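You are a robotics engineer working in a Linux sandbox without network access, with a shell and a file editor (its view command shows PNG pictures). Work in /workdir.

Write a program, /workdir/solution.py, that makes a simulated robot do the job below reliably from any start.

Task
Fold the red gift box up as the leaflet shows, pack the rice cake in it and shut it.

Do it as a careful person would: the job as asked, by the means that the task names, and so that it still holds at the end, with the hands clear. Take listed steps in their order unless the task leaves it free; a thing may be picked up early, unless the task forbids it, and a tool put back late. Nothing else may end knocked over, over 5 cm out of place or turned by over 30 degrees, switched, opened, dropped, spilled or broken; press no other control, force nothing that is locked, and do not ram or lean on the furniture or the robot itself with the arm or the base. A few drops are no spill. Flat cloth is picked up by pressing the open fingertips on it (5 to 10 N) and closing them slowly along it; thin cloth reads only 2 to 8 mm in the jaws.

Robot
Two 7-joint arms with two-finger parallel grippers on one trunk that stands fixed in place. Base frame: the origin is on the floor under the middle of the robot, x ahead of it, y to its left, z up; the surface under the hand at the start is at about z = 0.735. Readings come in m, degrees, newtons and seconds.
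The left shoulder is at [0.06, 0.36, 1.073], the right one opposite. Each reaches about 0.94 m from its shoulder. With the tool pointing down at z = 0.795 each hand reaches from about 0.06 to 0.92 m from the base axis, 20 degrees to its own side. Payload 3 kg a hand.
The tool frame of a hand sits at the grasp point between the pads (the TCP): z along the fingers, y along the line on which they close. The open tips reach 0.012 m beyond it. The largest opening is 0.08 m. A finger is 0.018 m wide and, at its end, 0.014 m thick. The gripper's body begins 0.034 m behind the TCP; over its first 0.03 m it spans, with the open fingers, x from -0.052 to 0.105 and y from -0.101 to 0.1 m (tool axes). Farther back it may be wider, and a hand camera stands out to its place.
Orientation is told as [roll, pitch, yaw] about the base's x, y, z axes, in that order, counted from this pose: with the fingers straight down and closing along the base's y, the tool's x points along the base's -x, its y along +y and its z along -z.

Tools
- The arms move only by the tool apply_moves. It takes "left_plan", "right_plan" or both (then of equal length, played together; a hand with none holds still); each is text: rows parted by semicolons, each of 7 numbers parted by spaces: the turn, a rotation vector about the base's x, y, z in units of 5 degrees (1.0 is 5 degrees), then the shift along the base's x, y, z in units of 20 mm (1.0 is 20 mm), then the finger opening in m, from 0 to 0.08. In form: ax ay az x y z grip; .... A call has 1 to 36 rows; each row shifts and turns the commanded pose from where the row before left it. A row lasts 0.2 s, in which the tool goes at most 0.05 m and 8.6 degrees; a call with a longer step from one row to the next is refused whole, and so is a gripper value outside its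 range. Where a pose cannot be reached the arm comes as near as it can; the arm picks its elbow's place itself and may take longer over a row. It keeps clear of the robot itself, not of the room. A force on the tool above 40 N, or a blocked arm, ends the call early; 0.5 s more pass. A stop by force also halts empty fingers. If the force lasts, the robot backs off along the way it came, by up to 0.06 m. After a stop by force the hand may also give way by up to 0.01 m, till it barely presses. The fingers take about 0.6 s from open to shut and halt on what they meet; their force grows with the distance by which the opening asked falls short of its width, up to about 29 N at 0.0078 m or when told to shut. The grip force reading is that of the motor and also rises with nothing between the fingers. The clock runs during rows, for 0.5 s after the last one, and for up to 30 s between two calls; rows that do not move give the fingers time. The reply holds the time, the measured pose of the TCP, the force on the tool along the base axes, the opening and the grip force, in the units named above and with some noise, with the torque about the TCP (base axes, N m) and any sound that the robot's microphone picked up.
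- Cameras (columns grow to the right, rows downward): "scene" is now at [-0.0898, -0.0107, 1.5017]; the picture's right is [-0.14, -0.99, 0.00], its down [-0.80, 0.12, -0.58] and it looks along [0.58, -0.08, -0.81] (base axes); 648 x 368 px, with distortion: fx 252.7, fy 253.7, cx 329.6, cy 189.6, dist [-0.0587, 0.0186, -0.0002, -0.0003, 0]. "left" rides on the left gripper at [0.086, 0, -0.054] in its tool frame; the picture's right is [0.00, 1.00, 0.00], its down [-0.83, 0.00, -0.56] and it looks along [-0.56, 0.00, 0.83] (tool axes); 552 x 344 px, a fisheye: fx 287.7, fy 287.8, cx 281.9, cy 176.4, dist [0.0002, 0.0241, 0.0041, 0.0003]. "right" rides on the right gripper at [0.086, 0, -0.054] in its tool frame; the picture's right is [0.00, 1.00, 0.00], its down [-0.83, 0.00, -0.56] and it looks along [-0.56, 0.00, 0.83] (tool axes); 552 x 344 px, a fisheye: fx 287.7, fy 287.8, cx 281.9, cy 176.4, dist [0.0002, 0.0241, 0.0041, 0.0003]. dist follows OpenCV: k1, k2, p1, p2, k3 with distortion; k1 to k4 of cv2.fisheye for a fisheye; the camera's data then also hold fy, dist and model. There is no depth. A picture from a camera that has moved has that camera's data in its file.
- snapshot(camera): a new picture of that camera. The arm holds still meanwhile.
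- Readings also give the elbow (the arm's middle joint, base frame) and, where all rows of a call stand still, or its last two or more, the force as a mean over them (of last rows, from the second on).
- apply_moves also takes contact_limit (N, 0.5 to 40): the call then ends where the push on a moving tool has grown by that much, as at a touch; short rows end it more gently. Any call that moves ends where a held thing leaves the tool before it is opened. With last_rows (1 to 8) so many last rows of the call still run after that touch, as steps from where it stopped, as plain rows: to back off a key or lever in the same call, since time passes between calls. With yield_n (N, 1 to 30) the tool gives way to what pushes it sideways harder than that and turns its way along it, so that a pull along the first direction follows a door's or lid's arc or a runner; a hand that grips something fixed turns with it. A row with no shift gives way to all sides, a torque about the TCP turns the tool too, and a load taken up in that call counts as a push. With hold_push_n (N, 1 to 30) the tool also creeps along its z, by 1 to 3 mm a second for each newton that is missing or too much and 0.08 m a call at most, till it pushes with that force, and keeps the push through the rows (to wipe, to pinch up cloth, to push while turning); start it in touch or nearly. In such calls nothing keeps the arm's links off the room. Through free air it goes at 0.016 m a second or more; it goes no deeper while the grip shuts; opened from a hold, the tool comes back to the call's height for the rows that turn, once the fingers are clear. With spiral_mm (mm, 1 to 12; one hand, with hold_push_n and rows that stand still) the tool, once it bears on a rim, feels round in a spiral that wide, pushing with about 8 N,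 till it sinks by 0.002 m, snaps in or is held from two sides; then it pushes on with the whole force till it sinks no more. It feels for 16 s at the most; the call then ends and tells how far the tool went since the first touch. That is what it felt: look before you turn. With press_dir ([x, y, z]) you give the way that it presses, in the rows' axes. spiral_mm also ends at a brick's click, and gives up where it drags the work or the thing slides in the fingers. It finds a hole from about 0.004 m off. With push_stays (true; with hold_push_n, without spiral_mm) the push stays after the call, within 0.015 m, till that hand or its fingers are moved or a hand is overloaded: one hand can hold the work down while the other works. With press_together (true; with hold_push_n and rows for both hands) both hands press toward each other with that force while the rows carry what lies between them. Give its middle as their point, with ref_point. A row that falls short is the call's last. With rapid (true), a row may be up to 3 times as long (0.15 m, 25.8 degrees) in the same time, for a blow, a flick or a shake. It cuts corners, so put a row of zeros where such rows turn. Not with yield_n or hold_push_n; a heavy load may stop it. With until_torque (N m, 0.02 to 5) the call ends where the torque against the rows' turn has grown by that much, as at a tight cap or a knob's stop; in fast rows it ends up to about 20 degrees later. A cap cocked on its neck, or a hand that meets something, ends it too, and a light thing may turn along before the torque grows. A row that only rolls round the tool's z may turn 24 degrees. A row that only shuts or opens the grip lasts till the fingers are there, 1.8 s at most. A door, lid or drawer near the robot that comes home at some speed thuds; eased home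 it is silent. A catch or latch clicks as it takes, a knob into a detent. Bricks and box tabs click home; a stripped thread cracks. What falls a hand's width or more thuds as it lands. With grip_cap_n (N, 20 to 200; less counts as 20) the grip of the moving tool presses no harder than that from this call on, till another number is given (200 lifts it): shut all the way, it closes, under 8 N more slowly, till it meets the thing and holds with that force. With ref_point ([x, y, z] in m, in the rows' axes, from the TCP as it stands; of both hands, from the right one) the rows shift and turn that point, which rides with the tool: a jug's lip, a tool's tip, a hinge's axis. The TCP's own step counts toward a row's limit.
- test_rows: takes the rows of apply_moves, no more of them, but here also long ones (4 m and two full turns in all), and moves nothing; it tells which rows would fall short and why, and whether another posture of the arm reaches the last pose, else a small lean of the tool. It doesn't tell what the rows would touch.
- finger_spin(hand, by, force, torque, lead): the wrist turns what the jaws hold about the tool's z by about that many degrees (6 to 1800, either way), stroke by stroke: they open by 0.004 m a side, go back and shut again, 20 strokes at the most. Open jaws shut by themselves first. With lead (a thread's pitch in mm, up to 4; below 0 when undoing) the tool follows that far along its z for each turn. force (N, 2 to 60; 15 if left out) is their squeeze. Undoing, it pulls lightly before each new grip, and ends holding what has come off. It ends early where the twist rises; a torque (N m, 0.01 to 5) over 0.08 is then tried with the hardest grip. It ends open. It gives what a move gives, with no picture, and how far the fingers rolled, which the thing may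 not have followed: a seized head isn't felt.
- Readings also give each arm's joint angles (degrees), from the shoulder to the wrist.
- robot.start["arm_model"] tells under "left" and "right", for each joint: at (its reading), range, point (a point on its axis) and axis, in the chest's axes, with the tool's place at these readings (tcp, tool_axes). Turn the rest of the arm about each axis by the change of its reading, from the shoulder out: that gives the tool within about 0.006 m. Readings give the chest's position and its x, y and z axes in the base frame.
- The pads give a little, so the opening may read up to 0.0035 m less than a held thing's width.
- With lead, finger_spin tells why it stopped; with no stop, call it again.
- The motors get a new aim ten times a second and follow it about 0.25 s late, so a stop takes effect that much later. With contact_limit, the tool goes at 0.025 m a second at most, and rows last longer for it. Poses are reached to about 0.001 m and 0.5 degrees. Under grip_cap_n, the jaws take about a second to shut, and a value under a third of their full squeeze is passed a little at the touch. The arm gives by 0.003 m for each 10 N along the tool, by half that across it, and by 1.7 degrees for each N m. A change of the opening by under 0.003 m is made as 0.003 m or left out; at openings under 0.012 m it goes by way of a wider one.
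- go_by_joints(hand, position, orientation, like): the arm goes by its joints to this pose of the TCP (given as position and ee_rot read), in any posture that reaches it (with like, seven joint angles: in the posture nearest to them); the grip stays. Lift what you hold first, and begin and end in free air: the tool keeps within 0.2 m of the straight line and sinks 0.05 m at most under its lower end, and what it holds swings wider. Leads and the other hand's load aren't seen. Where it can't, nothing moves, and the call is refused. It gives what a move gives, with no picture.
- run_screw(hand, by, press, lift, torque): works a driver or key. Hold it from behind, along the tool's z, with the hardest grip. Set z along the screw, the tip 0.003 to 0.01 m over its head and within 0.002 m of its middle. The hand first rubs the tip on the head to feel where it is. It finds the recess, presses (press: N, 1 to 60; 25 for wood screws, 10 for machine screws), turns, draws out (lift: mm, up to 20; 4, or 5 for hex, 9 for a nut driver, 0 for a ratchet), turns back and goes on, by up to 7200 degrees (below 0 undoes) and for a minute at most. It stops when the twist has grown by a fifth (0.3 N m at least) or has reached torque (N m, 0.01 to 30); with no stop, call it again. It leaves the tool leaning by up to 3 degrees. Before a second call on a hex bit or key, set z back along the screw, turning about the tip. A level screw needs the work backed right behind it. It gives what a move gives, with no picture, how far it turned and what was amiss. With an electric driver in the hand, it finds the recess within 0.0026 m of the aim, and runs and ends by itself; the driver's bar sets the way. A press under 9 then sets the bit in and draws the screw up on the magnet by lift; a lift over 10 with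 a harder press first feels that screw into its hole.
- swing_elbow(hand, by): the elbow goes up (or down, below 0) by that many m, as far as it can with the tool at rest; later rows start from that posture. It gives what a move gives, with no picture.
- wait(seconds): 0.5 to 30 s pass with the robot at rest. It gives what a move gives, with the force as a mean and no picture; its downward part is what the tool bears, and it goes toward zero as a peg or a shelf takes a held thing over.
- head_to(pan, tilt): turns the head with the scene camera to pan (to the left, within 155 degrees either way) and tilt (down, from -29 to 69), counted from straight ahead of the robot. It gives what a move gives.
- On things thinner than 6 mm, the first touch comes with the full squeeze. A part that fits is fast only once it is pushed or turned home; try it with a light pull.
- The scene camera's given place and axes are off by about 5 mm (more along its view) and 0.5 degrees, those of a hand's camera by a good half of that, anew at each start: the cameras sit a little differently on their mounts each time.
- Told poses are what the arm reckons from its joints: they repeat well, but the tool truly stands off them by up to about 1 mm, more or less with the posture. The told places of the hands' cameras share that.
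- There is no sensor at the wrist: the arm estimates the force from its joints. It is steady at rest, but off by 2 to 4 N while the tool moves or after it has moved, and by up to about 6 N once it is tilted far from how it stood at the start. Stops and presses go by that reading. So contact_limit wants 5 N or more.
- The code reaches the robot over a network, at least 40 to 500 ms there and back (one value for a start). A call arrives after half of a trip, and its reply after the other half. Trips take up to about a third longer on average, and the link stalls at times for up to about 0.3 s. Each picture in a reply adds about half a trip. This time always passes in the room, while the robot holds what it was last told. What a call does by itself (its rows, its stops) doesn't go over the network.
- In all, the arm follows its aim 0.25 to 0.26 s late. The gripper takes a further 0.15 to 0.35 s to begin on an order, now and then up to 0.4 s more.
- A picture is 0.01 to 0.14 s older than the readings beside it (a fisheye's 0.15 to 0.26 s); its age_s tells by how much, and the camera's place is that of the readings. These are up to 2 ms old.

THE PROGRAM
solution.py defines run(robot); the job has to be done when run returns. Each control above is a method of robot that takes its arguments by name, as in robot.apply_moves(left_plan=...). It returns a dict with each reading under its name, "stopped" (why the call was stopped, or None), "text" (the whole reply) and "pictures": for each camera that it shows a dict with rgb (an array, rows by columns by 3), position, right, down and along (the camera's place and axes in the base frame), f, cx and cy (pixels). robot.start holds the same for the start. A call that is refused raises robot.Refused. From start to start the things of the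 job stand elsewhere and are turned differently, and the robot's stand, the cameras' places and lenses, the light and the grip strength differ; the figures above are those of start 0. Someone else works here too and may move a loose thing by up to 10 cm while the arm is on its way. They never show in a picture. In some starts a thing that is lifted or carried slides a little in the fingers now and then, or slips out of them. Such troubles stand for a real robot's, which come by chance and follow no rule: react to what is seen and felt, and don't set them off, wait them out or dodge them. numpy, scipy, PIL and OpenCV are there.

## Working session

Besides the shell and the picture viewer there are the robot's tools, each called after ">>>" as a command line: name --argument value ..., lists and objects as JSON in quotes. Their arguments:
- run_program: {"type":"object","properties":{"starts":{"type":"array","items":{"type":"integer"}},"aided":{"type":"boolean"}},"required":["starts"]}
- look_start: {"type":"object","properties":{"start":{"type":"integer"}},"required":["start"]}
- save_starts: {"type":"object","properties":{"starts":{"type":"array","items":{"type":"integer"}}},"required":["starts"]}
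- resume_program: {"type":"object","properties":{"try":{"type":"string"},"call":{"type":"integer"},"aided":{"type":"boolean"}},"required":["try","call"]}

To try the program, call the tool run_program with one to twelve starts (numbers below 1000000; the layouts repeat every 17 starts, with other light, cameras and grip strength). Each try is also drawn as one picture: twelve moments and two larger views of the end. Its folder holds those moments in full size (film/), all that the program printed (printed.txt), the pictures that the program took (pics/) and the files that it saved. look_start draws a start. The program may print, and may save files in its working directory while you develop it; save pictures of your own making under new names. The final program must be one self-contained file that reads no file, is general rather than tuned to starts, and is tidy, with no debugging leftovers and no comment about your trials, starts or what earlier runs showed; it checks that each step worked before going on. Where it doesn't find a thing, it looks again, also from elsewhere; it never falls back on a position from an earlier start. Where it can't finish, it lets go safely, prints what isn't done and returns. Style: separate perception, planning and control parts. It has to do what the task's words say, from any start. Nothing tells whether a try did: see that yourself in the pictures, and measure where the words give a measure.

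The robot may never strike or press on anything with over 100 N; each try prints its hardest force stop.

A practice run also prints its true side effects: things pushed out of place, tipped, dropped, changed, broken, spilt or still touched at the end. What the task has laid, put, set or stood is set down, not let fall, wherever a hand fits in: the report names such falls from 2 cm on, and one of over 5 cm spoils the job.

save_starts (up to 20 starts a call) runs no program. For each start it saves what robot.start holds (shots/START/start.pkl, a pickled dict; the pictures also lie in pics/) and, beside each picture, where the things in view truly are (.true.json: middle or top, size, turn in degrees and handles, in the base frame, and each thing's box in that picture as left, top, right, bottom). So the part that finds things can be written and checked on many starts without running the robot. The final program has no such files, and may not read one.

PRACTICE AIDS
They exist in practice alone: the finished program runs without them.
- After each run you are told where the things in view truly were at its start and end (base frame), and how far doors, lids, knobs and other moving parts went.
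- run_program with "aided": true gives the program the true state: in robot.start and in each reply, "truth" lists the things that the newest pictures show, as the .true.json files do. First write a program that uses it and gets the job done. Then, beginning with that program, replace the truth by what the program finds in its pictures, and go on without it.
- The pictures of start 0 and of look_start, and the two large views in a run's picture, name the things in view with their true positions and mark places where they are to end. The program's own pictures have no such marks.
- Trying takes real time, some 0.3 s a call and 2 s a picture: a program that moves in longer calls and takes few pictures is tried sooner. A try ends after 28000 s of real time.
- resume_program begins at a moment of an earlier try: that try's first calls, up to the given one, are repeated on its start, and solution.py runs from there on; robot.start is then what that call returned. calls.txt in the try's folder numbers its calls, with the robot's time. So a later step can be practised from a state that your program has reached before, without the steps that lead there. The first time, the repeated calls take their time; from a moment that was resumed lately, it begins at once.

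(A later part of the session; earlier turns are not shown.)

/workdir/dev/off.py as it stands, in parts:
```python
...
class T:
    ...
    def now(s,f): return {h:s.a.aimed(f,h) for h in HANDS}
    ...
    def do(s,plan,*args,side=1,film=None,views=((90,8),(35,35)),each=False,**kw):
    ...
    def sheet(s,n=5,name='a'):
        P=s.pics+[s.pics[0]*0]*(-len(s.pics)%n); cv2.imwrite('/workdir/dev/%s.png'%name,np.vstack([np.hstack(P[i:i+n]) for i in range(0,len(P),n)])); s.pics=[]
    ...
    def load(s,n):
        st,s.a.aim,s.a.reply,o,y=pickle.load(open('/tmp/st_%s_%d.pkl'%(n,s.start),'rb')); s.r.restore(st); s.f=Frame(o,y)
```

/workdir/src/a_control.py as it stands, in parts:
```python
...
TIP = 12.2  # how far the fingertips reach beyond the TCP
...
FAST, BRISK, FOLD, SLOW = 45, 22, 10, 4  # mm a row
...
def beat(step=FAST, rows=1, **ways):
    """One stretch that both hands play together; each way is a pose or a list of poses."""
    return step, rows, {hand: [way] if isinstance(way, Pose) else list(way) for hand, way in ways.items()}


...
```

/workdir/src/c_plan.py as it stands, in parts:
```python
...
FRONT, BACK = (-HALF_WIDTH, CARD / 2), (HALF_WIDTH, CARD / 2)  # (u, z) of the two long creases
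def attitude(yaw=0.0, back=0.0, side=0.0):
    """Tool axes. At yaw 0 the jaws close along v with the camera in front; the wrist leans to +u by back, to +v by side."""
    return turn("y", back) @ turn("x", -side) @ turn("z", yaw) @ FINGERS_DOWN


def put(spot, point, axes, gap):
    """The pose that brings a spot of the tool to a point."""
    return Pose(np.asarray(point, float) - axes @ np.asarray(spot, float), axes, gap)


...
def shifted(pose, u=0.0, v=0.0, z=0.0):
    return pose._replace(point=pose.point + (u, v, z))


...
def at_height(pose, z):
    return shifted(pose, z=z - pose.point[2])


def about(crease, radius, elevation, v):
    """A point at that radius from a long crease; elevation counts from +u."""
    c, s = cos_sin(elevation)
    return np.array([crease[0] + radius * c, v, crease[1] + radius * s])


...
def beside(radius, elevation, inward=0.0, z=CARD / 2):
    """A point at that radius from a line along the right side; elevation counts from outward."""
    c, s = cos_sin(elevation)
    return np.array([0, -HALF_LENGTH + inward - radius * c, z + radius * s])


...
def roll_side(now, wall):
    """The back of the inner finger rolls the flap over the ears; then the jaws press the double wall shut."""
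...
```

```bash
cd /workdir && cat dev/model.py
```

```text
"""Rough offline model (own measurements) of the blank and two floating hands, with the robot's call interface."""
import numpy as np, mujoco, pickle, json, cv2, copy
from scipy.spatial.transform import Rotation as Rot
from scipy.spatial import ConvexHull
import sys; sys.path.insert(0,'/workdir/dev')
from kin import Arm
R0=np.diag([-1.,1,-1])
def V(a): return ' '.join('%.6f'%v for v in np.ravel(a))
def prism(poly,z0,z1): return [(x,y,z) for x,y in poly for z in (z0,z1)]
def rectp(u0,u1,v0,v1): return [(u0,v0),(u1,v0),(u1,v1),(u0,v1)]
def panels():
    P={'floor':(None,None,None,rectp(-46.5,46.5,-98.3,98.3),0)}
    P['F']=('floor',(-46.5,0),(0,1),rectp(-105,-46.5,-95,95),190)
    P['B']=('floor',(46.5,0),(0,-1),rectp(46.5,105.3,-95,95),190)
    P['Lid']=('B',(105.3,0),(0,-1),rectp(105.3,195.1,-87,87),174)
    t=[(195.1,82),(225,82),(234,80),(241,75),(245.5,67),(247,59)]
    P['T']=('Lid',(195.1,0),(0,-1),t+[(u,-v) for u,v in t],164)
    for n,s in (('l',1),('r',-1)):
        ear=[(49.5,95),(49.5,132),(52.5,135),(86.5,135),(101,111),(102.5,95)]
        P[n+'fe']=('F',(-76,95*s),(s,0),[(-u,v*s) for u,v in ear],55)
        P[n+'be']=('B',(76,95*s),(s,0),[(u,v*s) for u,v in ear],55)
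        P[n+'w']=('Lid',(150,87*s),(s,0),[(u,v*s) for u,v in [(108,87),(110,99),(116,110),(125,120),(136,128),(148,134),(170,134),(187,87)]],79)
        P[n+'o']=('floor',(0,98.3*s),(s,0),[(u,v*s) for u,v in [(-46,98.3),(46,98.3),(47.3,157.4),(-47.3,157.4)]],93)
        P[n+'t']=(n+'o',(0,157.4*s),(s,0),rectp(-43,43,157.4*s,164.2*s),86)
        P[n+'i']=(n+'t',(0,164.2*s),(s,0),[(u,v*s) for u,v in [(-43,164.2),(43,164.2),(40.5,221.5),(-40.5,221.5)]],86)
    return P
LONG={'F':'front wall','B':'back wall','Lid':'lid','T':'tuck flap'}
for n,w in (('l','left'),('r','right')):
    LONG.update({n+'fe':w+' front ear',n+'be':w+' back ear',n+'w':w+' lid wing',n+'o':w+' outer wall',n+'t':w+' wall top',n+'i':w+' inner wall'})
def cyl(r,z0,z1,n=12): return [(r*np.cos(a),r*np.sin(a),z) for a in np.arange(n)*2*np.pi/n for z in (z0,z1)]
def boxv(x,y,z): return [(a,b,c) for a in x for b in y for c in z]
HAND={'body':boxv((-17,17),(-97,97),(-34,))+boxv((-20,20),(-101,101),(-39,))+boxv((-21,21),(-97,97),(-95,))+cyl(32,-93,-107),
      'black':boxv((-52,-28),(-17,17),(-48,-88)),
      'cam':[(96+a*0.83-c*0.56*0,b,-60+c) for a,b,c in boxv((-12,12),(-11,11),(-13,15))],
      'stalk':boxv((25,),(-4.5,4.5),(-86,-95))+boxv((88,),(-4.5,4.5),(-60,-69)),
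      'l7':cyl(44,-107,-250)}
def finger(s):
    tip=[(x,y*s,z) for x,z in [(-9,-6),(9,-6),(-9,8.5),(9,8.5),(-8,11),(8,11),(-5.5,12.2),(5.5,12.2)] for y in (1.2,14 if z<9 else 13)]
    sh=boxv((-9,9),(7*s,14*s),(-5,))+boxv((-10.5,10.5),(11*s,26*s),(-25,-34))
    return {'tip':tip,'shank':sh,'pad':boxv((-8.5,8.5),(0,6*s),(-6,11.6))}
class Refused(Exception): pass
class Model:
    Refused=Refused
    def __init__(s,start=0,mu=0.45,my=1.5,seed=0,noise=0.0,arms=True,imp="0.95 0.99",heavy=3,ref=0.005):
        s.rng=np.random.default_rng(seed); s.noise=noise; s.use_arms=arms
        D=pickle.load(open('/workdir/shots/%d/start.pkl'%start,'rb')); th={}
        for c in ('scene','left','right'):
            for t in json.load(open('/workdir/shots/%d/pics/000_%s.true.json'%(start,c)))['things']: th[t['name']]=t
        b=th['red gift box']; s.O=np.array([*b['centre'][:2],0.744]); s.yaw=b['yaw']+90; ck=th['rice cake']
        s.P=P=panels(); s.mesh={}
        def mesh(n,v): s.mesh[n]=np.array(v,float)/1000; return n
        def body(n):
            par,piv,ax,poly,w=P[n]; o=np.array(piv if piv else (0,0),float); po=np.array(P[par][1] if par and P[par][1] else (0,0),float)
            mesh(n,prism(np.array(poly)-o,-1.4,1.4))
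            if par: x='<body gravcomp="GC" name="%s" pos="%s 0"><joint name="%s" axis="%s 0" range="-140 140" armature="2e-6" damping="%g" frictionloss="%g"/>'%(n,V((o-po)/1000),n,V(ax),w*2e-5,w*my*1e-3*0.06)
            else: x='<body gravcomp="GC" name="floor" pos="%s" euler="0 0 %g"><freejoint/>'%(V(s.O+[0,0,0.0014]),s.yaw)
            x+='<geom name="%s" type="mesh" mesh="%s" density="DENS" contype="1" conaffinity="7"/>'%(n,n)
            return x+''.join(body(k) for k in P if P[k][0]==n)+'</body>'
        X=body('floor'); act=''; eq=''
        for h in ('left','right'):
            c=h[0].upper()
            X+='<body name="%s" gravcomp="1"><inertial pos="0 0 0" mass="2" diaginertia=".02 .02 .02"/>'%h
            for i,a in enumerate(np.eye(3)):
                X+='<joint name="%s%d" type="slide" axis="%s" damping="130"/>'%(c,i,V(a)); act+='<position joint="%s%d" kp="3000"/>'%(c,i)
            for i,a in enumerate(np.eye(3)[::-1]):
                X+='<joint name="%s%d" axis="%s" damping="1.6"/>'%(c,i+3,V(a)); act+='<position joint="%s%d" kp="34"/>'%(c,i+3)
            X+='<body name="%stool" quat="0 0 1 0" gravcomp="1">'%c
            for k,v in HAND.items(): X+='<geom name="%s" type="mesh" mesh="%s" mass="0.001" contype="2" conaffinity="4"/>'%(c+k,mesh(c+k,v))
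            for sg,nm in ((1,'+'),(-1,'-')):
                X+='<body name="%sf%s" gravcomp="1"><joint name="%sf%s" type="slide" axis="0 %d 0" range="0 0.04" damping="40" armature="0.2"/>'%(c,nm,c,nm,sg)
                for k,v in finger(sg).items(): X+='<geom name="%s" type="mesh" mesh="%s" mass="0.01" contype="2" conaffinity="4" condim="4"/>'%(c+k+nm,mesh(c+k+nm,v))
                X+='</body>'
            X+='</body></body>'; act+='<position joint="%sf+" kp="15000" forcerange="-64 64"/>'%c; eq+='<joint joint1="%sf+" joint2="%sf-" solref="0.004 1" solimp="0.99 0.999 0.001"/>'%(c,c)
        st={'board':boxv((-125,495),(-275,275),(-9,0)),'table':boxv((-165,560),(-700,600),(-40,-9)),'leaf':boxv((267,271),(-210,210),(0,))+boxv((458,462),(-210,210),(265,))}
        X+='<body name="env" pos="%s" euler="0 0 %g">'%(V(s.O),s.yaw)+''.join('<geom name="%s" type="mesh" mesh="%s" contype="4" conaffinity="0"/>'%(k,mesh(k,v)) for k,v in st.items())+'</body>'
        cake=[(x,23*k*np.cos(a),20.5*k*np.sin(a)) for x,k in ((-71,.55),(-62,1),(62,1),(71,.55)) for a in (np.arange(12)+.5)*np.pi/6]
        X+='<body name="cake" pos="%s" euler="0 0 %g"><freejoint/><geom name="cake" type="mesh" mesh="%s" mass="0.2" contype="5" conaffinity="7"/></body>'%(V(np.array(ck['centre'])+[0,0,.002]),ck['yaw'],mesh('cake',cake))
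        xml='<mujoco><option timestep="0.002" integrator="implicitfast" cone="elliptic" impratio="10"/><default><geom friction="%g 0.003 0.0001" solref="0.004 1" solimp="%s 0.001"/><joint solreflimit="0.004 1" solreffriction="0.004 1" solimpfriction="0.99 0.999 0.001"/></default><asset>%s</asset><worldbody>%s</worldbody><equality>%s</equality><actuator>%s</actuator></mujoco>'%(mu,imp,''.join('<mesh name="%s" vertex="%s"/>'%(k,V(v)) for k,v in s.mesh.items()),X,eq,act)
        xml=xml.replace('GC',str(1-1/heavy)).replace('DENS',str(165*heavy)).replace('0.0001" solref="0.004 1"','0.0001" solref="%g 1"'%ref)
        import re
        for k,v in s.mesh.items():
            if k in('floor','F','B','Lid','lo','ro','lt','rt','board','table') or 'pad' in k:
                xml=xml.replace('type="mesh" mesh="%s"'%k,'type="box" pos="%s" size="%s"'%(V((v.max(0)+v.min(0))/2),V(np.ptp(v,axis=0)/2)))
        s.m=m=mujoco.MjModel.from_xml_string(xml); s.d=d=mujoco.MjData(m)
        s.names=[k for k in P if k!='floor']; s.jid=np.array([m.joint(k).id for k in s.names]); s.qa=m.jnt_qposadr[s.jid]
        s.My=np.array([P[k][4] for k in s.names])*my*1e-3; s.mx=np.zeros(len(s.names)); s.mn=s.mx.copy(); s.creep=s.mx.copy(); s.latched=set()
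        s.cmd={}; s.gap={}; s.arm={}; s.q={}; s.off={}; s.aim={}
        for i,h in enumerate(('left','right')):
            s.cmd[h]=(np.array(D[h+'_position']),Rot.from_euler('xyz',D[h+'_ee_rot'],degrees=True).as_matrix()); s.gap[h]=0.08; s.off[h]=np.zeros(3)
            c=s.coords(h,*s.cmd[h],np.zeros(6)); a=m.jnt_qposadr[m.joint(h[0].upper()+'0').id]; d.qpos[a:a+6]=c; d.qpos[a+6:a+8]=0.04
            d.ctrl[7*i:7*i+7]=[*c,0.04]; s.arm[h]=Arm(h); s.q[h]=np.radians(D[h+'_joint angles'])
        s.gn=[m.geom(i).name for i in range(m.ngeom)]; s.log={}; s.frames=[]; s.heard=[]; s.notes=[]
        s.tris={k:(v,ConvexHull(v).simplices) for k,v in s.mesh.items()}
        s.advance(0.5); s.start=s.reply(None); s.start['arm_model']=D['arm_model']; s.start['chest position']=D['chest position']; s.start['chest axes']=D['chest axes']
    def coords(s,h,p,R,prev):
        e=Rot.from_matrix(R).as_euler('ZYX'); e[0]+=np.round((prev[3]-e[0])/2/np.pi)*2*np.pi
        return np.r_[p+s.off[h],e]
    def creases(s,dt):
        th=np.degrees(s.d.qpos[s.qa]); s.mx=np.maximum(s.mx,th); s.mn=np.minimum(s.mn,th)
        rest=np.clip(0.52*(s.mx-11),0,None)+np.clip(0.52*(s.mn+11),None,0)+s.creep
        s.creep+=np.where((rest<68)&(s.mx>11),(th-rest)*dt/150,0); rest=np.minimum(rest,68)
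        span=np.maximum(np.maximum(s.mx-rest,rest-s.mn*(s.mn<-11)-1e3*(s.mn>=-11)),13)
        k=s.My/np.radians(span)
        for n in 'lr':
            ix=[s.names.index(n+c) for c in 'oti']
            if n not in s.latched and abs(th[ix[0]]-90)<10 and th[ix[1]]+th[ix[2]]>177: s.latched.add(n); s.heard.append('click')
            if n in s.latched: rest[ix]=90; k[ix]=3
        for w in 'FB': s.m.dof_frictionloss[s.m.joint(w).dofadr[0]]=(0.017 if not s.latched else 0.2 if w=='B' and th[s.names.index(w)]<73 else 0.5)
        s.m.qpos_spring[s.qa]=np.radians(rest); s.m.jnt_stiffness[s.jid]=k
    def force(s,h):
        i=0 if h=='left' else 7; a=s.m.jnt_qposadr[s.m.joint(h[0].upper()+'0').id]; v=s.m.jnt_dofadr[s.m.joint(h[0].upper()+'0').id]
        return s.d.qfrc_constraint[v:v+3].copy()
    def advance(s,t,path=None,limit=None):
        d=s.d; f6=np.zeros(6); n=int(round(t/0.02)); f0={h:s.force(h) for h in s.cmd}
        for j in range(n):
            if path:
                for i,h in enumerate(('left','right')):
                    if h in path:
                        a,b,g=path[h]; d.ctrl[7*i:7*i+6]=a+(b-a)*(j+1)/n; s.gap[h]=g
            for i,h in enumerate(('left','right')):
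                g=s.gap[h]/2 if s.gap[h]>0 else -0.005; d.ctrl[7*i+6]+=np.clip(g-d.ctrl[7*i+6],-0.0013,0.0013)
            s.creases(0.02); mujoco.mj_step(s.m,d,10)
            tot={}
            for k in range(d.ncon):
                a,b=sorted((s.gn[d.contact.geom1[k]].replace('pad','tip'),s.gn[d.contact.geom2[k]].replace('pad','tip')))
                if 'board' in (a,b) and (a in s.P or b in s.P or 'cake' in (a,b)) or (a,b)==('cake','table'): continue
                mujoco.mj_contactForce(s.m,d,k,f6); tot[a+'/'+b]=tot.get(a+'/'+b,0)+f6[0]
            for k,v in tot.items(): s.log[k]=max(s.log.get(k,0),v)
            for h in s.cmd:
                f=s.force(h)
                if path and np.linalg.norm(f)>40 and np.linalg.norm(f0[h])<=40: return 'force on the tool passed its limit (%s hand)'%h
                if path and limit and h in path and np.linalg.norm(f-f0[h])>limit: return 'contact (%s hand)'%h
    def pose(s,h):
        b=s.d.body(h); return b.xpos-s.off[h],b.xmat.reshape(3,3).copy()
    def capsules(s,h):
        p,R,P,A=s.arm[h].fk(s.q[h]); w=P[4]; top=p-R[:,2]*0.207
        return [(P[0],P[2],.07),(P[2],P[3],.07),(P[3],P[3]+(w-P[3])*.45,.065),(P[3]+(w-P[3])*.45+A[5]*.05,w+A[5]*.07,.045),(w-A[5]*.0,w+A[5]*.08,.052),(w,top,.052),(top-R[:,2]*.01,p-R[:,2]*.14,.046)]
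    def track(s):
        for h in s.cmd:
            if not s.use_arms: continue
            a=s.arm[h]; p,R=s.cmd[h]; q=s.q[h]
            _,_,P,A=a.fk(q); J=np.vstack([np.cross(A,p-P).T,A.T]); nv=np.linalg.svd(J)[2][-1]
            x=(q-a.rng.mean(1))/(np.ptp(a.rng,axis=1)/2); g=-np.sign(x)*np.abs(x)**7*0.5; g[2]-=0.05*q[2]
            q,e=a.ik(p,R@R0,np.clip(q+nv*np.clip(nv@g,-.06,.06),*a.rng.T),30); s.q[h]=q
            if e>1e-3: s.log['!reach'+h[0]]=max(s.log.get('!reach'+h[0],0),e*1000)
            mg=np.degrees(np.minimum(q-a.rng[:,0],a.rng[:,1]-q))
            if mg.min()<3: s.log['!q%d%s'%(mg.argmin()+1,h[0])]=1
        G=[[s.m.geom(c+k).id for k in ['body','black','cam','l7','shank+','shank-']] for c in 'LR']
        if np.linalg.norm(s.cmd['left'][0]-s.cmd['right'][0])<0.45:
            dist,i,j=min((mujoco.mj_geomDistance(s.m,s.d,i,j,0.03,None),i,j) for i in G[0] for j in G[1])
            if dist<0.012 and dist!=0: k='!'+s.gn[i]+'/'+s.gn[j]; s.log[k]=min(s.log.get(k,99),dist*1000)
        if s.use_arms:
            t=np.linspace(0,1,7)[:,None]; S=[]
            for h in s.cmd:
                C=s.capsules(h); S.append((np.vstack([a+(b-a)*t for a,b,r in C]),np.repeat([r for a,b,r in C],7)))
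            dist=(np.linalg.norm(S[0][0][:,None]-S[1][0][None],axis=2)-S[0][1][:,None]-S[1][1][None]).min()
            if dist<0.015: s.log['!arms']=min(s.log.get('!arms',99),dist*1000)
            B=Rot.from_euler('z',s.yaw,degrees=True).as_matrix()
            for h,(pts,r) in zip('lr',S):
                L=(pts-s.O)@B; e=np.clip((L[:,0]-.267)*.585+L[:,2]*.811,0,.327)
                dd=np.sqrt((L[:,0]-.267-e*.585)**2+(L[:,2]-e*.811)**2+np.clip(np.abs(L[:,1])-.21,0,None)**2)-r
                if dd.min()<0.012: s.log['!leaf'+h]=min(s.log.get('!leaf'+h,99),dd.min()*1000)
    def apply_moves(s,left_plan=None,right_plan=None,contact_limit=None,**kw):
        s.log={}; s.heard=[]; rows={h:[np.array(r.split(),float) for r in p.split(';')] for h,p in (('left',left_plan),('right',right_plan)) if p}
        n=len(next(iter(rows.values()))); assert n<=36 and all(len(r)==n for r in rows.values()); stop=None; k3=3 if kw.get('rapid') else 1
        for h in rows:
            for r in rows[h]:
                if np.linalg.norm(r[:3])*5>8.6*k3 or np.linalg.norm(r[3:6])*20>50*k3 or not 0<=r[6]<=0.08: raise Refused('step too long %s'%r)
        for k in range(n):
            path={}; T=0.2
            for h in rows:
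                r=rows[h][k]; i=0 if h=='left' else 7; p,R=s.cmd[h]
                s.cmd[h]=(p+r[3:6]*.02,Rot.from_rotvec(r[:3]*5,degrees=True).as_matrix()@R)
                if s.noise: w=min(1,np.linalg.norm(r[3:6])*20/60); s.off[h]=s.off[h]*np.sqrt(1-w)+np.sqrt(w)*s.rng.normal(0,s.noise/1000,3)
                path[h]=(s.d.ctrl[i:i+6].copy(),s.coords(h,*s.cmd[h],s.d.ctrl[i:i+6]),r[6])
                if contact_limit: T=max(T,np.linalg.norm(r[3:6])*.02/.025)
            if all(np.abs(rows[h][k][:6]).max()<1e-6 for h in rows): T=max([T]+[abs(rows[h][k][6]-s.gap[h])/.13+.1 for h in rows])
            stop=s.advance(T,path,contact_limit)
            if stop:
                stop='stopped in row %d: %s'%(k+1,stop)
                for h in rows:
                    i=0 if h=='left' else 7; s.cmd[h]=s.pose(h); s.d.ctrl[i:i+6]=s.coords(h,*s.cmd[h],s.d.ctrl[i:i+6])
                break
            s.track()
            if s.film: s.frames.append(s.shapes())
        s.advance(0.3); s.d.time+=0.5
        return s.reply(stop)
    film=False
    def wait(s,seconds): s.log={}; s.advance(seconds); return s.reply(None)
    def snapshot(s,camera): s.log={}; s.d.time+=0.1; r=s.reply(None); r['pictures']={camera:{'rgb':np.zeros((4,4,3),np.uint8)}}; return r
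    def head_to(s,**k): s.d.time+=1; return s.reply(None)
    def reply(s,stop):
        r={'stopped':stop,'time_s':s.d.time,'pictures':{}}
        for i,h in enumerate(('left','right')):
            p,R=s.pose(h); a=s.m.jnt_qposadr[s.m.joint(h[0].upper()+'f+').id]
            r.update({h+'_position':p.tolist(),h+'_ee_rot':Rot.from_matrix(R).as_euler('xyz',degrees=True).tolist(),h+'_force':s.force(h).tolist(),h+'_finger_gap':float(s.d.qpos[a:a+2].sum()),h+'_grip_force':abs(s.d.actuator_force[7*i+6])/2,h+'_joint angles':np.degrees(s.q[h]).tolist()})
        T=[]
        for b,n,o in (('floor','red gift box',-90),('cake','rice cake',0)):
            M=s.d.body(b).xmat.reshape(3,3); T.append({'name':n,'centre':s.d.body(b).xpos.tolist(),'yaw':np.degrees(np.arctan2(M[1,0],M[0,0]))+o,'tilt':round(np.degrees(np.arccos(min(1,M[2,2]))))})
        r['truth']=T+[{'name':'red gift box '+LONG[k],'now':np.degrees(s.d.qpos[a])} for k,a in zip(s.names,s.qa)]
        r['text']='model: '+' '.join('%s=%.0f'%kv for kv in sorted(s.log.items()) if kv[1]>0.3 or kv[0][0]=='!')+(' heard: a click' if s.heard else '')
        return r
    def shapes(s):
        out=[]
        for k,(v,tr) in s.tris.items():
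            b=s.d.body(s.m.geom(k).bodyid[0]); out.append((k,v@b.xmat.reshape(3,3).T+b.xpos,tr))
        return out
    def view(s,shapes,az,el,c=(0,0,.06),W=420,H=330,scale=800):
        a,e=np.radians([az+s.yaw,el]); f=np.array([np.cos(a)*np.cos(e),np.sin(a)*np.cos(e),-np.sin(e)]); r=np.array([np.sin(a),-np.cos(a),0]); dn=np.cross(f,r)
        C=s.d.body('floor').xpos+Rot.from_euler('z',s.yaw,degrees=True).apply(c); im=np.full((H,W,3),235,np.uint8); zb=np.full((H,W),9.,np.float32); idb=np.zeros((H,W),np.int16)
        for gi,(k,v,tr) in enumerate(shapes):
            col=(60,60,220) if k in s.P else (60,170,60) if k=='cake' else (140,190,220) if k=='board' else (90,110,150) if k=='table' else (240,240,240) if k=='leaf' else (70,70,70) if k[1:4] in('pad','tip','bla','cam','sta') else (240,200,170) if k[0]=='L' else (170,230,240)
            if k[1:] in('fe','be','w','i') or k=='T': col=(110,120,250)
            q=(v-C)@np.array([r,dn,f]).T; px=q[:,:2]*scale+[W/2,H/2]
            for t in tr:
                n=np.cross(q[t[1]]-q[t[0]],q[t[2]]-q[t[0]]); n/=np.linalg.norm(n)+1e-15
                if n@(q[t[0]]-q.mean(0))<0: n=-n
                if n[2]>-0.01: continue
                x0,y0=np.clip(np.floor(px[t].min(0)).astype(int),0,[W,H]); x1,y1=np.clip(np.ceil(px[t].max(0)).astype(int)+1,0,[W,H])
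                if x1<=x0 or y1<=y0: continue
                mk=np.zeros((y1-y0,x1-x0),np.uint8); cv2.fillConvexPoly(mk,np.round((px[t]-[x0,y0])*16).astype(np.int32),1,shift=4)
                z=q[t[0],2]-(n[0]*(np.arange(x0,x1)[None]-px[t[0],0])+n[1]*(np.arange(y0,y1)[:,None]-px[t[0],1]))/scale/n[2]; z=np.clip(z,q[t,2].min(),q[t,2].max())
                mk=(mk>0)&(z<zb[y0:y1,x0:x1]); zb[y0:y1,x0:x1][mk]=z[mk]; idb[y0:y1,x0:x1][mk]=gi+1
                im[y0:y1,x0:x1][mk]=np.array(col)*(0.55+0.45*abs(n@[.3,.6,.74]))
        im[1:,1:][(idb[1:,1:]!=idb[:-1,1:])|(idb[1:,1:]!=idb[1:,:-1])]=30
        return im
    def state(s): return copy.deepcopy({k:getattr(s,k) for k in('d','mx','mn','creep','latched','cmd','gap','q','off')})
    def restore(s,st):
        for k,v in copy.deepcopy(st).items(): setattr(s,k,v)
```

```bash
cd /workdir && ls runs/018_start1 runs/018_start1/pics runs/024_start1/pics && cat runs/018_start1/printed.txt && cat runs/024_start1/printed.txt
```

```text
runs/018_start1:
calls.txt
film
film.png
log.jsonl
pics
printed.txt
solution.py
state.jsonl

runs/018_start1/pics:
000_left.json
000_left.png
000_right.json
000_right.png
000_scene.json
000_scene.png
012_scene.json
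012_scene.png
013_left.json
013_left.png
014_right.json
014_right.png
021_scene.json
021_scene.png
022_left.json
022_left.png
023_right.json
023_right.png
025_scene.json
025_scene.png
026_left.json
026_left.png
027_right.json
027_right.png
032_right.json
032_right.png
036_scene.json
036_scene.png
037_left.json
037_left.png
038_right.json
038_right.png
043_scene.json
043_scene.png
044_left.json
044_left.png
045_right.json
045_right.png
053_scene.json
053_scene.png
054_left.json
054_left.png
055_right.json
055_right.png

runs/024_start1/pics:
071_right.json
071_right.png
1 slide_forward.4 t=6 d[-45.   0.] y0 t0 |  | l[-1.  0. -0.] g5 r[-0. -2.  2.] g5 
2 ease_back_crease.4 t=12 d[4. 1.] y0 t3 | B=3 | l[-4.  1. -2.] g24 r[ 3. -3. 19.] g76 
3 ease_back_crease.5 t=14 d[20.  1.] y-1 t48 | F=6 B=48 | l[-3.  0. -0.] g24 r[ 3. -3. 19.] g76 
4 ease_back_crease.6 t=16 d[4. 1.] y0 t2 |  | l[ 1. -0. -0.] g24 r[ 3. -2. 19.] g76 
5 ease_back_crease.8 t=18 d[3. 1.] y0 t0 | B=11 | l[-1.  0. -1.] g24 r[-4. -1. 27.] g76 
6 fold_front_wall.2 t=22 d[7. 1.] y-1 t0 | F=125 B=11 | l[-3. -2.  3.] g24 r[ 1. -1. 26.] g76 
7 fold_front_wall.3 t=24 d[7. 1.] y-1 t0 | F=63 B=11 | l[ 0. -0. -0.] g24 r[ 1. -1. 25.] g76 
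11 fold_back_wall.4 t=31 d[0. 0.] y0 t0 | F=63 B=11 | l[-1.  4. 25.] g46 r[ 2. -1.  1.] g76 
12 fold_back_wall.5 t=33 d[-6. -0.] y-1 t0 | F=63 B=22 Lid=4 | l[-2.  5. 26.] g46 r[ 5. -1.  4.] g76 
13 fold_back_wall.7 t=36 d[-5. -0.] y-1 t0 | F=63 B=134 Lid=8 T=3 | l[-3.  4. 26.] g46 r[ 3. -2.  1.] g76 
14 fold_back_wall.8 t=38 d[-4. -0.] y-1 t0 | F=63 B=65 | l[-2.  4. 25.] g46 r[ 2. -0.  2.] g76 
18 take_front_wall.2 t=43 d[-1. -0.] y0 t0 | F=62 B=64 | l[ 0. -0.  1.] g3 r[ 1. -1.  1.] g76 
22 carry.0 t=45 d[45. -1.] y0 t0 | F=62 B=63 | l[-1.  1. -1.] g3 r[ 1. -2.  1.] g76 
23 fold_ear.3 t=49 d[1. 1.] y1 t0 | F=62 B=56 rbe=137 | l[1. 2. 0.] g3 r[ 1. -3.  2.] g40 
24 fold_ear.5 t=51 d[0. 0.] y0 t0 | F=62 B=56 rbe=69 | l[1. 0. 0.] g3 r[ 1. -3.  1.] g40 
26 fold_ear.3 t=56 d[-1. -0.] y0 t0 | F=62 B=56 rfe=141 rbe=69 | l[-1.  1.  1.] g3 r[ 4. -3.  1.] g40 
27 fold_ear.5 t=58 d[0. 0.] y0 t0 | F=62 B=56 rfe=72 rbe=69 | l[-1.  1.  1.] g3 r[ 3. -2.  1.] g40 
31 raise_side.2 t=62 d[-1.  1.] y0 t6 | F=57 B=56 lo=3 rfe=72 rbe=69 | l[-1. -1. -0.] g3 r[ 2. -1.  1.] g44 
32 raise_side.5 t=65 d[-0.  1.] y0 t0 | F=62 B=56 rfe=103 rbe=100 ro=96 rt=11 ri=9 | l[-2.  2.  0.] g3 r[ 1. -1.  2.] g44 
33 raise_side.6 t=66 d[0. 0.] y0 t0 | F=62 B=56 rfe=72 rbe=69 ro=46 | l[-1.  1.  1.] g3 r[ 4. -1.  0.] g44 
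37 roll_side.2 t=70 d[-0.  1.] y0 t0 | F=87 B=56 rfe=89 rbe=87 ro=86 rt=4 ri=4 | l[-0.  0.  1.] g3 r[ 1. -2.  1.] g52 
38 roll_side.3 t=73 d[1. 0.] y0 t0 | F=87 B=56 rfe=90 rbe=90 ro=90 rt=82 ri=12 | l[-1.  2.  1.] g3 r[ 4. -3.  3.] g52 
39 roll_side.4 t=74 d[ 0. -1.] y0 t0 | F=86 B=56 rfe=89 rbe=89 ro=90 rt=87 ri=53 | l[-1. -1.  1.] g3 r[0. 0. 4.] g53 
40 roll_side.7 t=77 d[0. 0.] y0 t0 | F=87 B=56 rfe=90 rbe=90 ro=90 rt=69 ri=111 | l[ 0.  2. -0.] g3 r[ 4. -2.  1.] g9 
41 roll_side.9 t=78 d[0. 0.] y0 t0 | F=86 B=56 rfe=82 rbe=69 ro=48 rt=46 ri=59 | l[ 0.  2. -0.] g3 r[2. 1. 1.] g26 
40 ex.4 t=77 d[ 0. -1.] y0 t0 | F=87 B=56 rfe=89 rbe=89 ro=90 rt=81 ri=99 | l[-1. -2.  1.] g3 r[ 2.  1. -0.] g10 heard: click
   F 86.9 B 55.9 [1.6, 0.8, -0.5] [0.01, -0.02, -0.02] [3.0, 0.0, -93.1]
41 ex.0 t=78 d[-0.  1.] y1 t2 | F=83 B=56 rfe=89 rbe=89 ro=90 rt=81 ri=99 | l[ 2. -2. -0.] g3 r[-0.  2.  2.] g10 
   F 82.9 B 55.9 [-0.2, 2.0, 2.3] [0.04, 0.4, 0.21] [10.5, 0.0, -92.7]
42 ex.0 t=79 d[-1.  1.] y1 t4 | F=80 B=56 rfe=89 rbe=89 ro=90 rt=81 ri=99 | l[ 4. -1.  5.] g4 r[-3.  2.  7.] g10 
   F 80.1 B 55.9 [-2.4, 2.3, 7.3] [-0.19, 0.84, 0.17] [18.0, 0.0, -92.5]
43 ex.0 t=80 d[-2.  2.] y2 t4 | F=80 B=56 rfe=89 rbe=89 ro=90 rt=81 ri=99 | l[ 7. -0.  6.] g6 r[-4.  3.  9.] g10 
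   F 79.8 B 55.9 [-3.5, 3.1, 9.0] [-0.67, 1.08, 0.23] [27.0, -0.1, -92.1]
44 ex.0 t=81 d[-0.  1.] y1 t2 | F=80 B=56 rfe=89 rbe=89 ro=90 rt=81 ri=99 | l[ 2. -0.  0.] g3 r[-2.  2.  5.] g10 
   F 79.7 B 55.9 [-2.1, 2.3, 5.2] [-0.35, 0.32, 0.16] [13.5, -0.1, -92.6]
45 ex.0 t=82 d[0. 0.] y0 t0 | F=89 B=56 rfe=89 rbe=89 ro=90 rt=81 ri=99 | l[-1. -3.  2.] g3 r[1. 1. 1.] g10 
   F 89.3 B 55.9 [1.0, 1.4, 0.9] [0.35, -0.05, -0.12] [0.2, -0.1, -93.2]
46 ex.4 t=87 d[ 0. -1.] y0 t0 | F=90 B=56 rfe=89 rbe=89 ro=90 rt=81 ri=99 | l[-0.  2.  1.] g3 r[ 2. -0.  2.] g76 
   F 89.5 B 55.9 [1.9, -0.3, 2.0] [-0.18, 0.01, -0.02] [0.1, -0.1, -93.1]
47 ex.0 t=88 d[ 0. -1.] y0 t0 | F=90 B=73 rfe=89 rbe=89 ro=90 rt=81 ri=99 | l[-2.  2.  0.] g3 r[ 7. -1.  0.] g76 
   F 89.9 B 72.9 [6.6, -1.8, 0.5] [-0.25, 0.05, 0.01] [0.0, -0.1, -93.2]
48 ex.0 t=89 d[-1. -2.] y-1 t2 | F=91 B=74 rfe=89 rbe=89 ro=90 rt=81 ri=99 | l[-6.  2. -0.] g3 r[ 8. -1.  1.] g76 
   F 91.3 B 73.8 [8.2, -1.8, 1.2] [-0.05, -0.19, -0.14] [0.3, -0.2, -93.5]
49 ex.0 t=90 d[-2. -4.] y-2 t4 | F=91 B=74 rfe=89 rbe=89 ro=90 rt=81 ri=99 | l[-13.   1.   1.] g3 r[13. -1. -1.] g76 
   F 91.3 B 74.3 [13.1, -1.2, -1.1] [-0.07, -0.54, -0.34] [0.7, -0.2, -94.0]
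50 ex.0 t=92 d[-3. -5.] y-2 t5 | F=91 B=75 rfe=89 rbe=90 ro=90 rt=80 ri=99 | l[-18.   1.   2.] g3 r[19. -1. -1.] g76 
   F 91.3 B 74.7 [19.4, -2.3, -0.9] [0.01, -0.56, -0.39] [0.9, -0.3, -94.4]
51 ex.0 t=92 d[-4. -6.] y-3 t7 | F=91 B=75 rfe=89 rbe=90 ro=90 rt=80 ri=99 | l[-22.   1.   2.] g4 r[25. -1. -3.] g76 
   F 91.3 B 74.9 [25.1, -2.1, -2.9] [-0.1, -0.59, -0.53] [0.9, -0.2, -94.7]
52 ex.0 t=94 d[-4. -7.] y-5 t9 | F=91 B=75 rfe=89 rbe=90 ro=90 rt=79 ri=100 | l[-26.   2.   3.] g5 r[29. -1. -2.] g76 
   F 91.3 B 75.1 [28.8, -2.3, -2.2] [-0.1, -0.73, -0.58] [0.8, -0.1, -94.9]
53 ex.0 t=95 d[ 0. -1.] y0 t1 | F=91 B=75 rfe=89 rbe=90 ro=90 rt=77 ri=102 | l[-1.  0.  0.] g3 r[3. 0. 3.] g76 
   F 91.1 B 75.2 [2.7, -0.1, 3.5] [-0.08, -0.04, 0.14] [0.0, 0.0, -93.0]
```

View /workdir/start0/pics/000_scene.png

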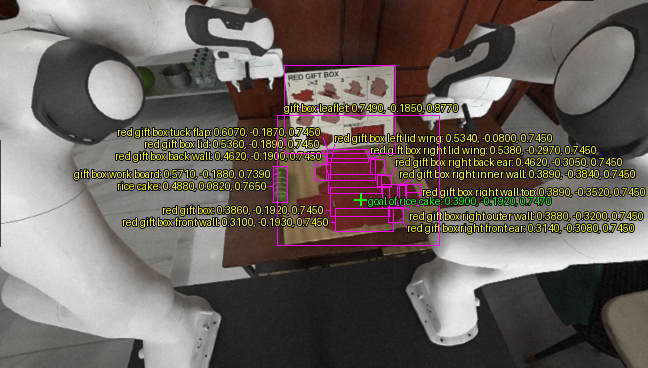

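View /workdir/runs/018_start1/film.png

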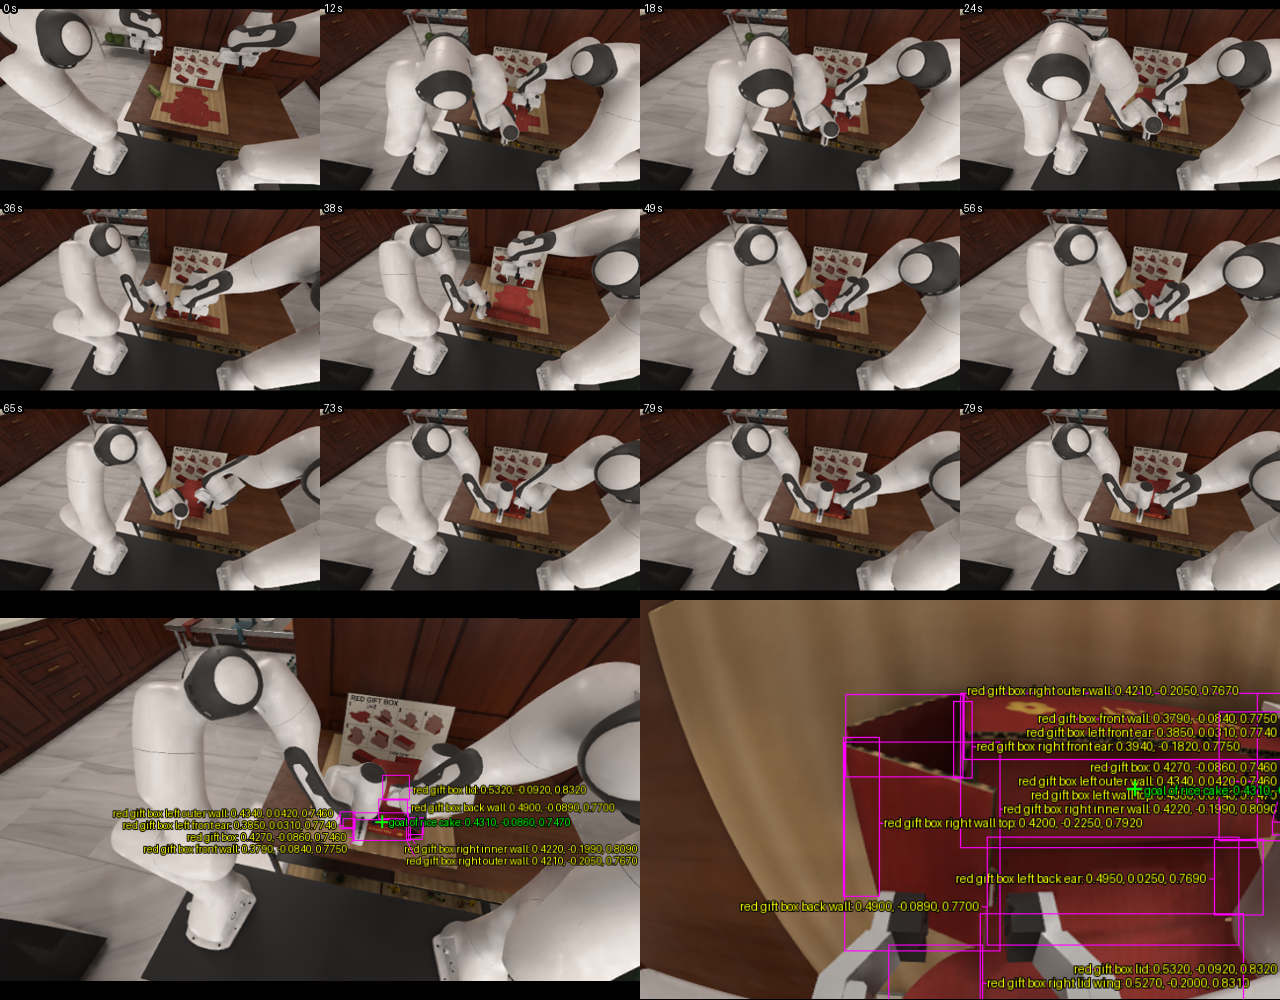

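```bash
cd /workdir && ls runs/022_start1/pics runs/023_start1/pics; cat dev/mont.py; cat dev/s1.py; cat runs/023_start1/printed.txt; cat runs/022_start1/printed.txt
```

```text
runs/022_start1/pics:
062_left.json
062_left.png
066_scene.json
066_scene.png
068_scene.json
068_scene.png
069_left.json
069_left.png
070_right.json
070_right.png

runs/023_start1/pics:
063_scene.json
063_scene.png
065_right.json
065_right.png
import sys,cv2,numpy as np,glob
# usage: mont.py out cols scale rot files...
out,cols,sc,rot=sys.argv[1],int(sys.argv[2]),float(sys.argv[3]),int(sys.argv[4])
ims=[]
for f in sys.argv[5:]:
    im=cv2.imread(f)
    if rot and 'scene' not in f: im=im[::-1,::-1].copy()
    im=cv2.resize(im,None,fx=sc,fy=sc,interpolation=cv2.INTER_CUBIC)
    cv2.putText(im,f.split('/')[-1][:-4],(4,14),0,0.5,(0,255,255),1)
    ims.append(im)
H=max(i.shape[0] for i in ims);W=max(i.shape[1] for i in ims)
ims=[cv2.copyMakeBorder(i,0,H-i.shape[0],0,W-i.shape[1],0) for i in ims]
while len(ims)%cols: ims.append(ims[0]*0)
cv2.imwrite(out,np.vstack([np.hstack(ims[i:i+cols]) for i in range(0,len(ims),cols)]))
exec(open('/workdir/dev/off.py').read())
from model import HAND,finger,panels
from scipy.spatial import ConvexHull
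def cloud(v):
    v=np.array(v,float); P=[v]
    for t in ConvexHull(v).simplices:
        n=int(max(np.linalg.norm(v[t]-v[np.roll(t,1)],axis=1))/7)+1
        w=np.array([(i,j,n-i-j) for i in range(n+1) for j in range(n+1-i)])/n; P.append(w@v[t])
    P=np.vstack(P); return P[np.unique((P//5).astype(int),axis=0,return_index=True)[1]]
def hand(gap):
    parts=dict(HAND)
    for s in (1,-1):
        for k,v in finger(s).items(): parts[k+str(s)]=np.array(v)+[0,s*gap/2,0]
    C={k:cloud(v) for k,v in parts.items()}; return np.vstack(list(C.values())),np.concatenate([[k]*len(v) for k,v in C.items()])
def halfw(r): return np.interp(r,[0,58,62,70,90,102,124,141,200,201],[100,100,95,112,130,136,136,90,85,0])
res=[]
for gap in (0,76):
  H,N=hand(gap)
  for yaw in range(-40,181,20):
    for back in (-20,0,15,30,45):
      for side in (-45,-30,-15,0,15):
        A=attitude(yaw,back,side); Q=H@A.T
        best=None
        for z in range(0,75,8):
          if (Q[:,2]+z).min()<5: continue
          for v in range(-200,0,10):
            P=Q+[0,v,z]; sc=[]
            for B in (72,90):
                c,s=cos_sin(B); 
                # u offset at which each point meets the plane
                r=(P[:,2]-1.4)/s; du=P[:,0]-r*c; ins=np.abs(P[:,1])<halfw(r)
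                low=ins&(r<62)&(r>36)&(np.abs(P[:,1])<88); high=ins&(r>=66)
                if not low.any(): sc.append(-99); break
                d0=du[low].min(); k=np.where(low)[0][du[low].argmin()]
                sc.append(np.degrees(((du[high]-d0)/(r[high]-59)).min()) if high.any() else 30)
            if best is None or min(sc)>best[0]: best=(min(sc),gap,yaw,back,side,v,z,N[k] if min(sc)>-99 else '')
        if best and best[0]>0: res.append(best)
for r in sorted(res,key=lambda r:abs(r[3])+abs(r[4])+abs(r[2])/4)[:45]: print('%.0f'%r[0],r[1:])
40 ex.4 t=78 d[ 0. -1.] y0 t2 | F=87 B=56 rfe=89 rbe=89 ro=90 rt=81 ri=99 | l[0. 1. 3.] g3 r[ 2. -1. -0.] g10 heard: click
41 behind.3 t=83 d[-1. -1.] y0 t2 | F=90 B=64 rfe=89 rbe=89 ro=90 rt=80 ri=99 | l[-1.  1.  2.] g3 r[4. 2. 1.] g76 
42 push.0 t=84 d[-1. -1.] y-1 t3 | F=90 B=70 rfe=89 rbe=89 ro=90 rt=80 ri=99 | l[-2.  1.  2.] g3 r[4. 1. 3.] g76 
   B 70.5 [3.6, 0.9, 2.6] [0.08, 0.1, -0.26]
43 push.0 t=85 d[-2. -1.] y-1 t4 | F=91 B=73 rfe=89 rbe=89 ro=90 rt=80 ri=99 | l[-2.  1.  2.] g3 r[6. 0. 3.] g76 
   B 73.3 [6.3, 0.1, 3.4] [0.06, 0.09, -0.35]
44 push.0 t=86 d[-4. -2.] y-2 t5 | F=91 B=74 rfe=89 rbe=89 ro=90 rt=80 ri=99 | l[-4.  1.  2.] g3 r[6. 3. 2.] g76 
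   B 73.5 [6.5, 2.4, 1.6] [-0.13, -0.01, -0.61]
45 push.0 t=87 d[-7. -3.] y-4 t5 | F=91 B=74 rfe=89 rbe=89 ro=90 rt=80 ri=99 | l[-6.  2.  2.] g3 r[ 8. -0.  2.] g76 
   B 73.8 [7.7, -0.6, 2.4] [-0.22, -0.05, -0.7]
46 push.0 t=88 d[-9. -5.] y-6 t5 | F=91 B=74 rfe=89 rbe=89 ro=90 rt=80 ri=99 | l[-6.  2.  2.] g4 r[10.  0.  1.] g76 
   B 74.0 [10.1, -0.3, 1.1] [-0.23, -0.07, -0.75]
48 push.0 t=90 d[0. 0.] y0 t4 | F=91 B=74 rfe=89 rbe=90 ro=90 rt=80 ri=99 | l[-1.  0.  3.] g3 r[2. 1. 1.] g76 
40 ex.0 t=75 d[ 0. -2.] y0 t0 | F=86 B=56 rfe=89 rbe=89 ro=89 rt=87 ri=78 | l[-1. -4.  1.] g3 r[2. 4. 0.] g25 
    tab 76.14 3.02 gap 25.0 grip 2.3 z 21.6
41 ex.0 t=76 d[0. 0.] y0 t0 | F=87 B=56 rfe=89 rbe=89 ro=90 rt=70 ri=110 | l[-0. -0.  0.] g3 r[ 1. -0.  0.] g9 
    tab 91.91 2.53 gap 9.4 grip 5.7 z 22.0
42 ex.0 t=78 d[0. 0.] y0 t0 | F=87 B=56 rfe=90 rbe=89 ro=90 rt=78 ri=102 | l[-0.  0. -0.] g3 r[-1. -2.  7.] g10 
    tab 91.96 1.61 gap 9.6 grip 6.3 z 20.3
43 ex.0 t=78 d[0. 0.] y0 t0 | F=87 B=56 rfe=90 rbe=90 ro=90 rt=80 ri=100 | l[ 0. -0. -0.] g3 r[-1. -1.  8.] g10 heard: click
    tab 92.02 1.38 gap 9.6 grip 6.6 z 18.6
44 ex.3 t=82 d[0. 0.] y0 t0 | F=87 B=56 rfe=89 rbe=90 ro=90 rt=79 ri=100 | l[ 0.  0. -0.] g3 r[-1.  1.  1.] g76 
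    tab 90.77 1.51 gap 76.1 grip 0.0 z 201.0
45 ex.1 t=84 d[0. 0.] y0 t0 | F=87 B=56 rfe=89 rbe=90 ro=90 rt=79 ri=100 | l[-0. -0. -0.] g40 r[-0.  0.  2.] g76 
    tab 90.77 1.51 gap 76.1 grip 0.0 z 201.1
47 ex.2 t=87 d[0. 0.] y0 t0 | F=87 B=56 rfe=89 rbe=89 ro=90 rt=79 ri=100 | l[-3.  4. 23.] g46 r[ 1. -0.  2.] g76 
    tab 90.77 1.51 gap 76.1 grip 0.1 z 121.4
48 ex.1 t=89 d[-1. -0.] y0 t0 | F=87 B=74 Lid=36 T=4 rfe=89 rbe=90 ro=90 rt=79 ri=100 | l[-2.  3. 24.] g46 r[ 2. -0.  4.] g76 
    tab 90.77 1.51 gap 76.1 grip 0.1 z 178.8
50 ex.0 t=92 d[0. 0.] y0 t0 | F=88 B=74 Lid=15 rfe=89 rbe=90 ro=90 rt=79 ri=100 | l[-2.  4. 23.] g46 r[ 1. -1.  1.] g76 
    tab 90.77 1.51 gap 76.1 grip 0.0 z 200.7
```

```bash
cd /workdir && cat > dev/p1.py <<'EOF'
def jaws(inward, z, gap, u=-12): return put((0, 0, TIP), beside(0, 0, inward, z)+(u,0,0), attitude(), gap)
def puller(a, v=55): return put((0,30,4), about(BACK,200,a,v), attitude(-90), 60)
def squeeze(): return [beat(FOLD, right=jaws(3.4, 21, 24), rows=3), beat(right=jaws(3.4, 21, 8.5))]
def behind(now):
    L=now['left']._replace(gap=30)
    return [beat(left=L),beat(left=[at_height(L,120),shifted(puller(54),u=-60,z=45),shifted(puller(54),u=12,z=30),shifted(puller(54),u=10,z=-6)])]
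def pull(a): return [beat(FOLD,left=shifted(puller(a),z=-6))]
def press(): return [beat(3, right=jaws(3.4, 13, 8.5)), beat(), beat(right=jaws(3.4, 17, 8.5))]
EOF
cat > dev/o1.py <<'EOF'
exec(open('/workdir/dev/off.py').read())
t=T(1); t.load('side')
exec(open('/workdir/dev/p1.py').read())
print(attitude(-90))
V=((90,8),(-120,30))
def part(now): return roll_side(now,62)[:5]
t.do(part); t.do(squeeze,film=1,views=V)
t.do(behind,film=1,views=V,each=True)
for u in (70,85,95):
    t.do(pull,u,film=1,views=V)
t.sheet(6)
EOF
ls /tmp/*.pkl; time python3 dev/o1.py
```

```text
/tmp/st_ears_1.pkl
/tmp/st_grip_1.pkl
/tmp/st_latched_1.pkl
/tmp/st_side_1.pkl
/tmp/st_walls_1.pkl
[[-0.  1.  0.]
 [ 1.  0.  0.]
 [ 0.  0. -1.]]
part t=64 d[0. 1.] y0.2 t0 | F=87 B=60 rfe=89 rbe=88 ro=88 rt=110 ri=29 | !arms=-5 F/Ltip+=32 F/Ltip-=32 Rshank+/ri=4 Rtip+/ri=5 rbe/ro=2 rfe/ri=5 rfe/ro=3
squeeze t=65 d[-1.  0.] y-0.8 t0 | F=87 B=60 rfe=89 rbe=89 ro=90 rt=90 ri=90 | !Lblack/Rbody=10 !arms=3 F/Ltip+=32 F/Ltip-=33 Rtip+/ri=18 Rtip-/ro=18 floor/ri=16 rbe/ro=1 rfe/ri=6 rfe/ro=2 rfe/rt=2
behind.0 t=66 d[-3.  0.] y-0.2 t0 | F=81 B=60 rfe=89 rbe=89 ro=90 rt=90 ri=90 | !arms=12 F/Ltip+=31 F/Ltip-=33 Rtip+/ri=3 Rtip-/ro=3 rbe/ro=1 rfe/ri=1 rfe/ro=1
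behind.1 t=69 d[-3.  0.] y-0.2 t0 | F=70 B=61 rfe=89 rbe=89 ro=89 rt=90 ri=90 | Rtip+/ri=2 Rtip-/ro=2 rbe/ro=1 rfe/ri=0 rfe/ro=1
pull t=71 d[-4.  1.] y0.6 t1 | F=67 B=66 Lid=3 rfe=89 rbe=89 ro=89 rt=90 ri=90 | Ltip+/T=1 Rtip+/ri=3 Rtip-/ro=2 rbe/ri=0 rbe/ro=1 rfe/ri=0 rfe/ro=1
pull t=73 d[-7.  1.] y2.6 t2 | F=66 B=77 Lid=5 rfe=89 rbe=89 ro=89 rt=91 ri=90 | Ltip+/T=1 Rtip+/ri=5 Rtip-/ro=4 rbe/ri=1 rbe/ro=1 rfe/ri=1 rfe/ro=1
pull t=75 d[-9.  2.] y3.9 t3 | F=65 B=85 Lid=6 rfe=89 rbe=89 ro=89 rt=91 ri=90 | Ltip+/T=1 Rtip+/ri=7 Rtip-/ro=5 rbe/ri=2 rbe/ro=1 rfe/ri=1 rfe/ro=1
real	0m3.678s
user	0m3.264s
sys	0m0.219s
```

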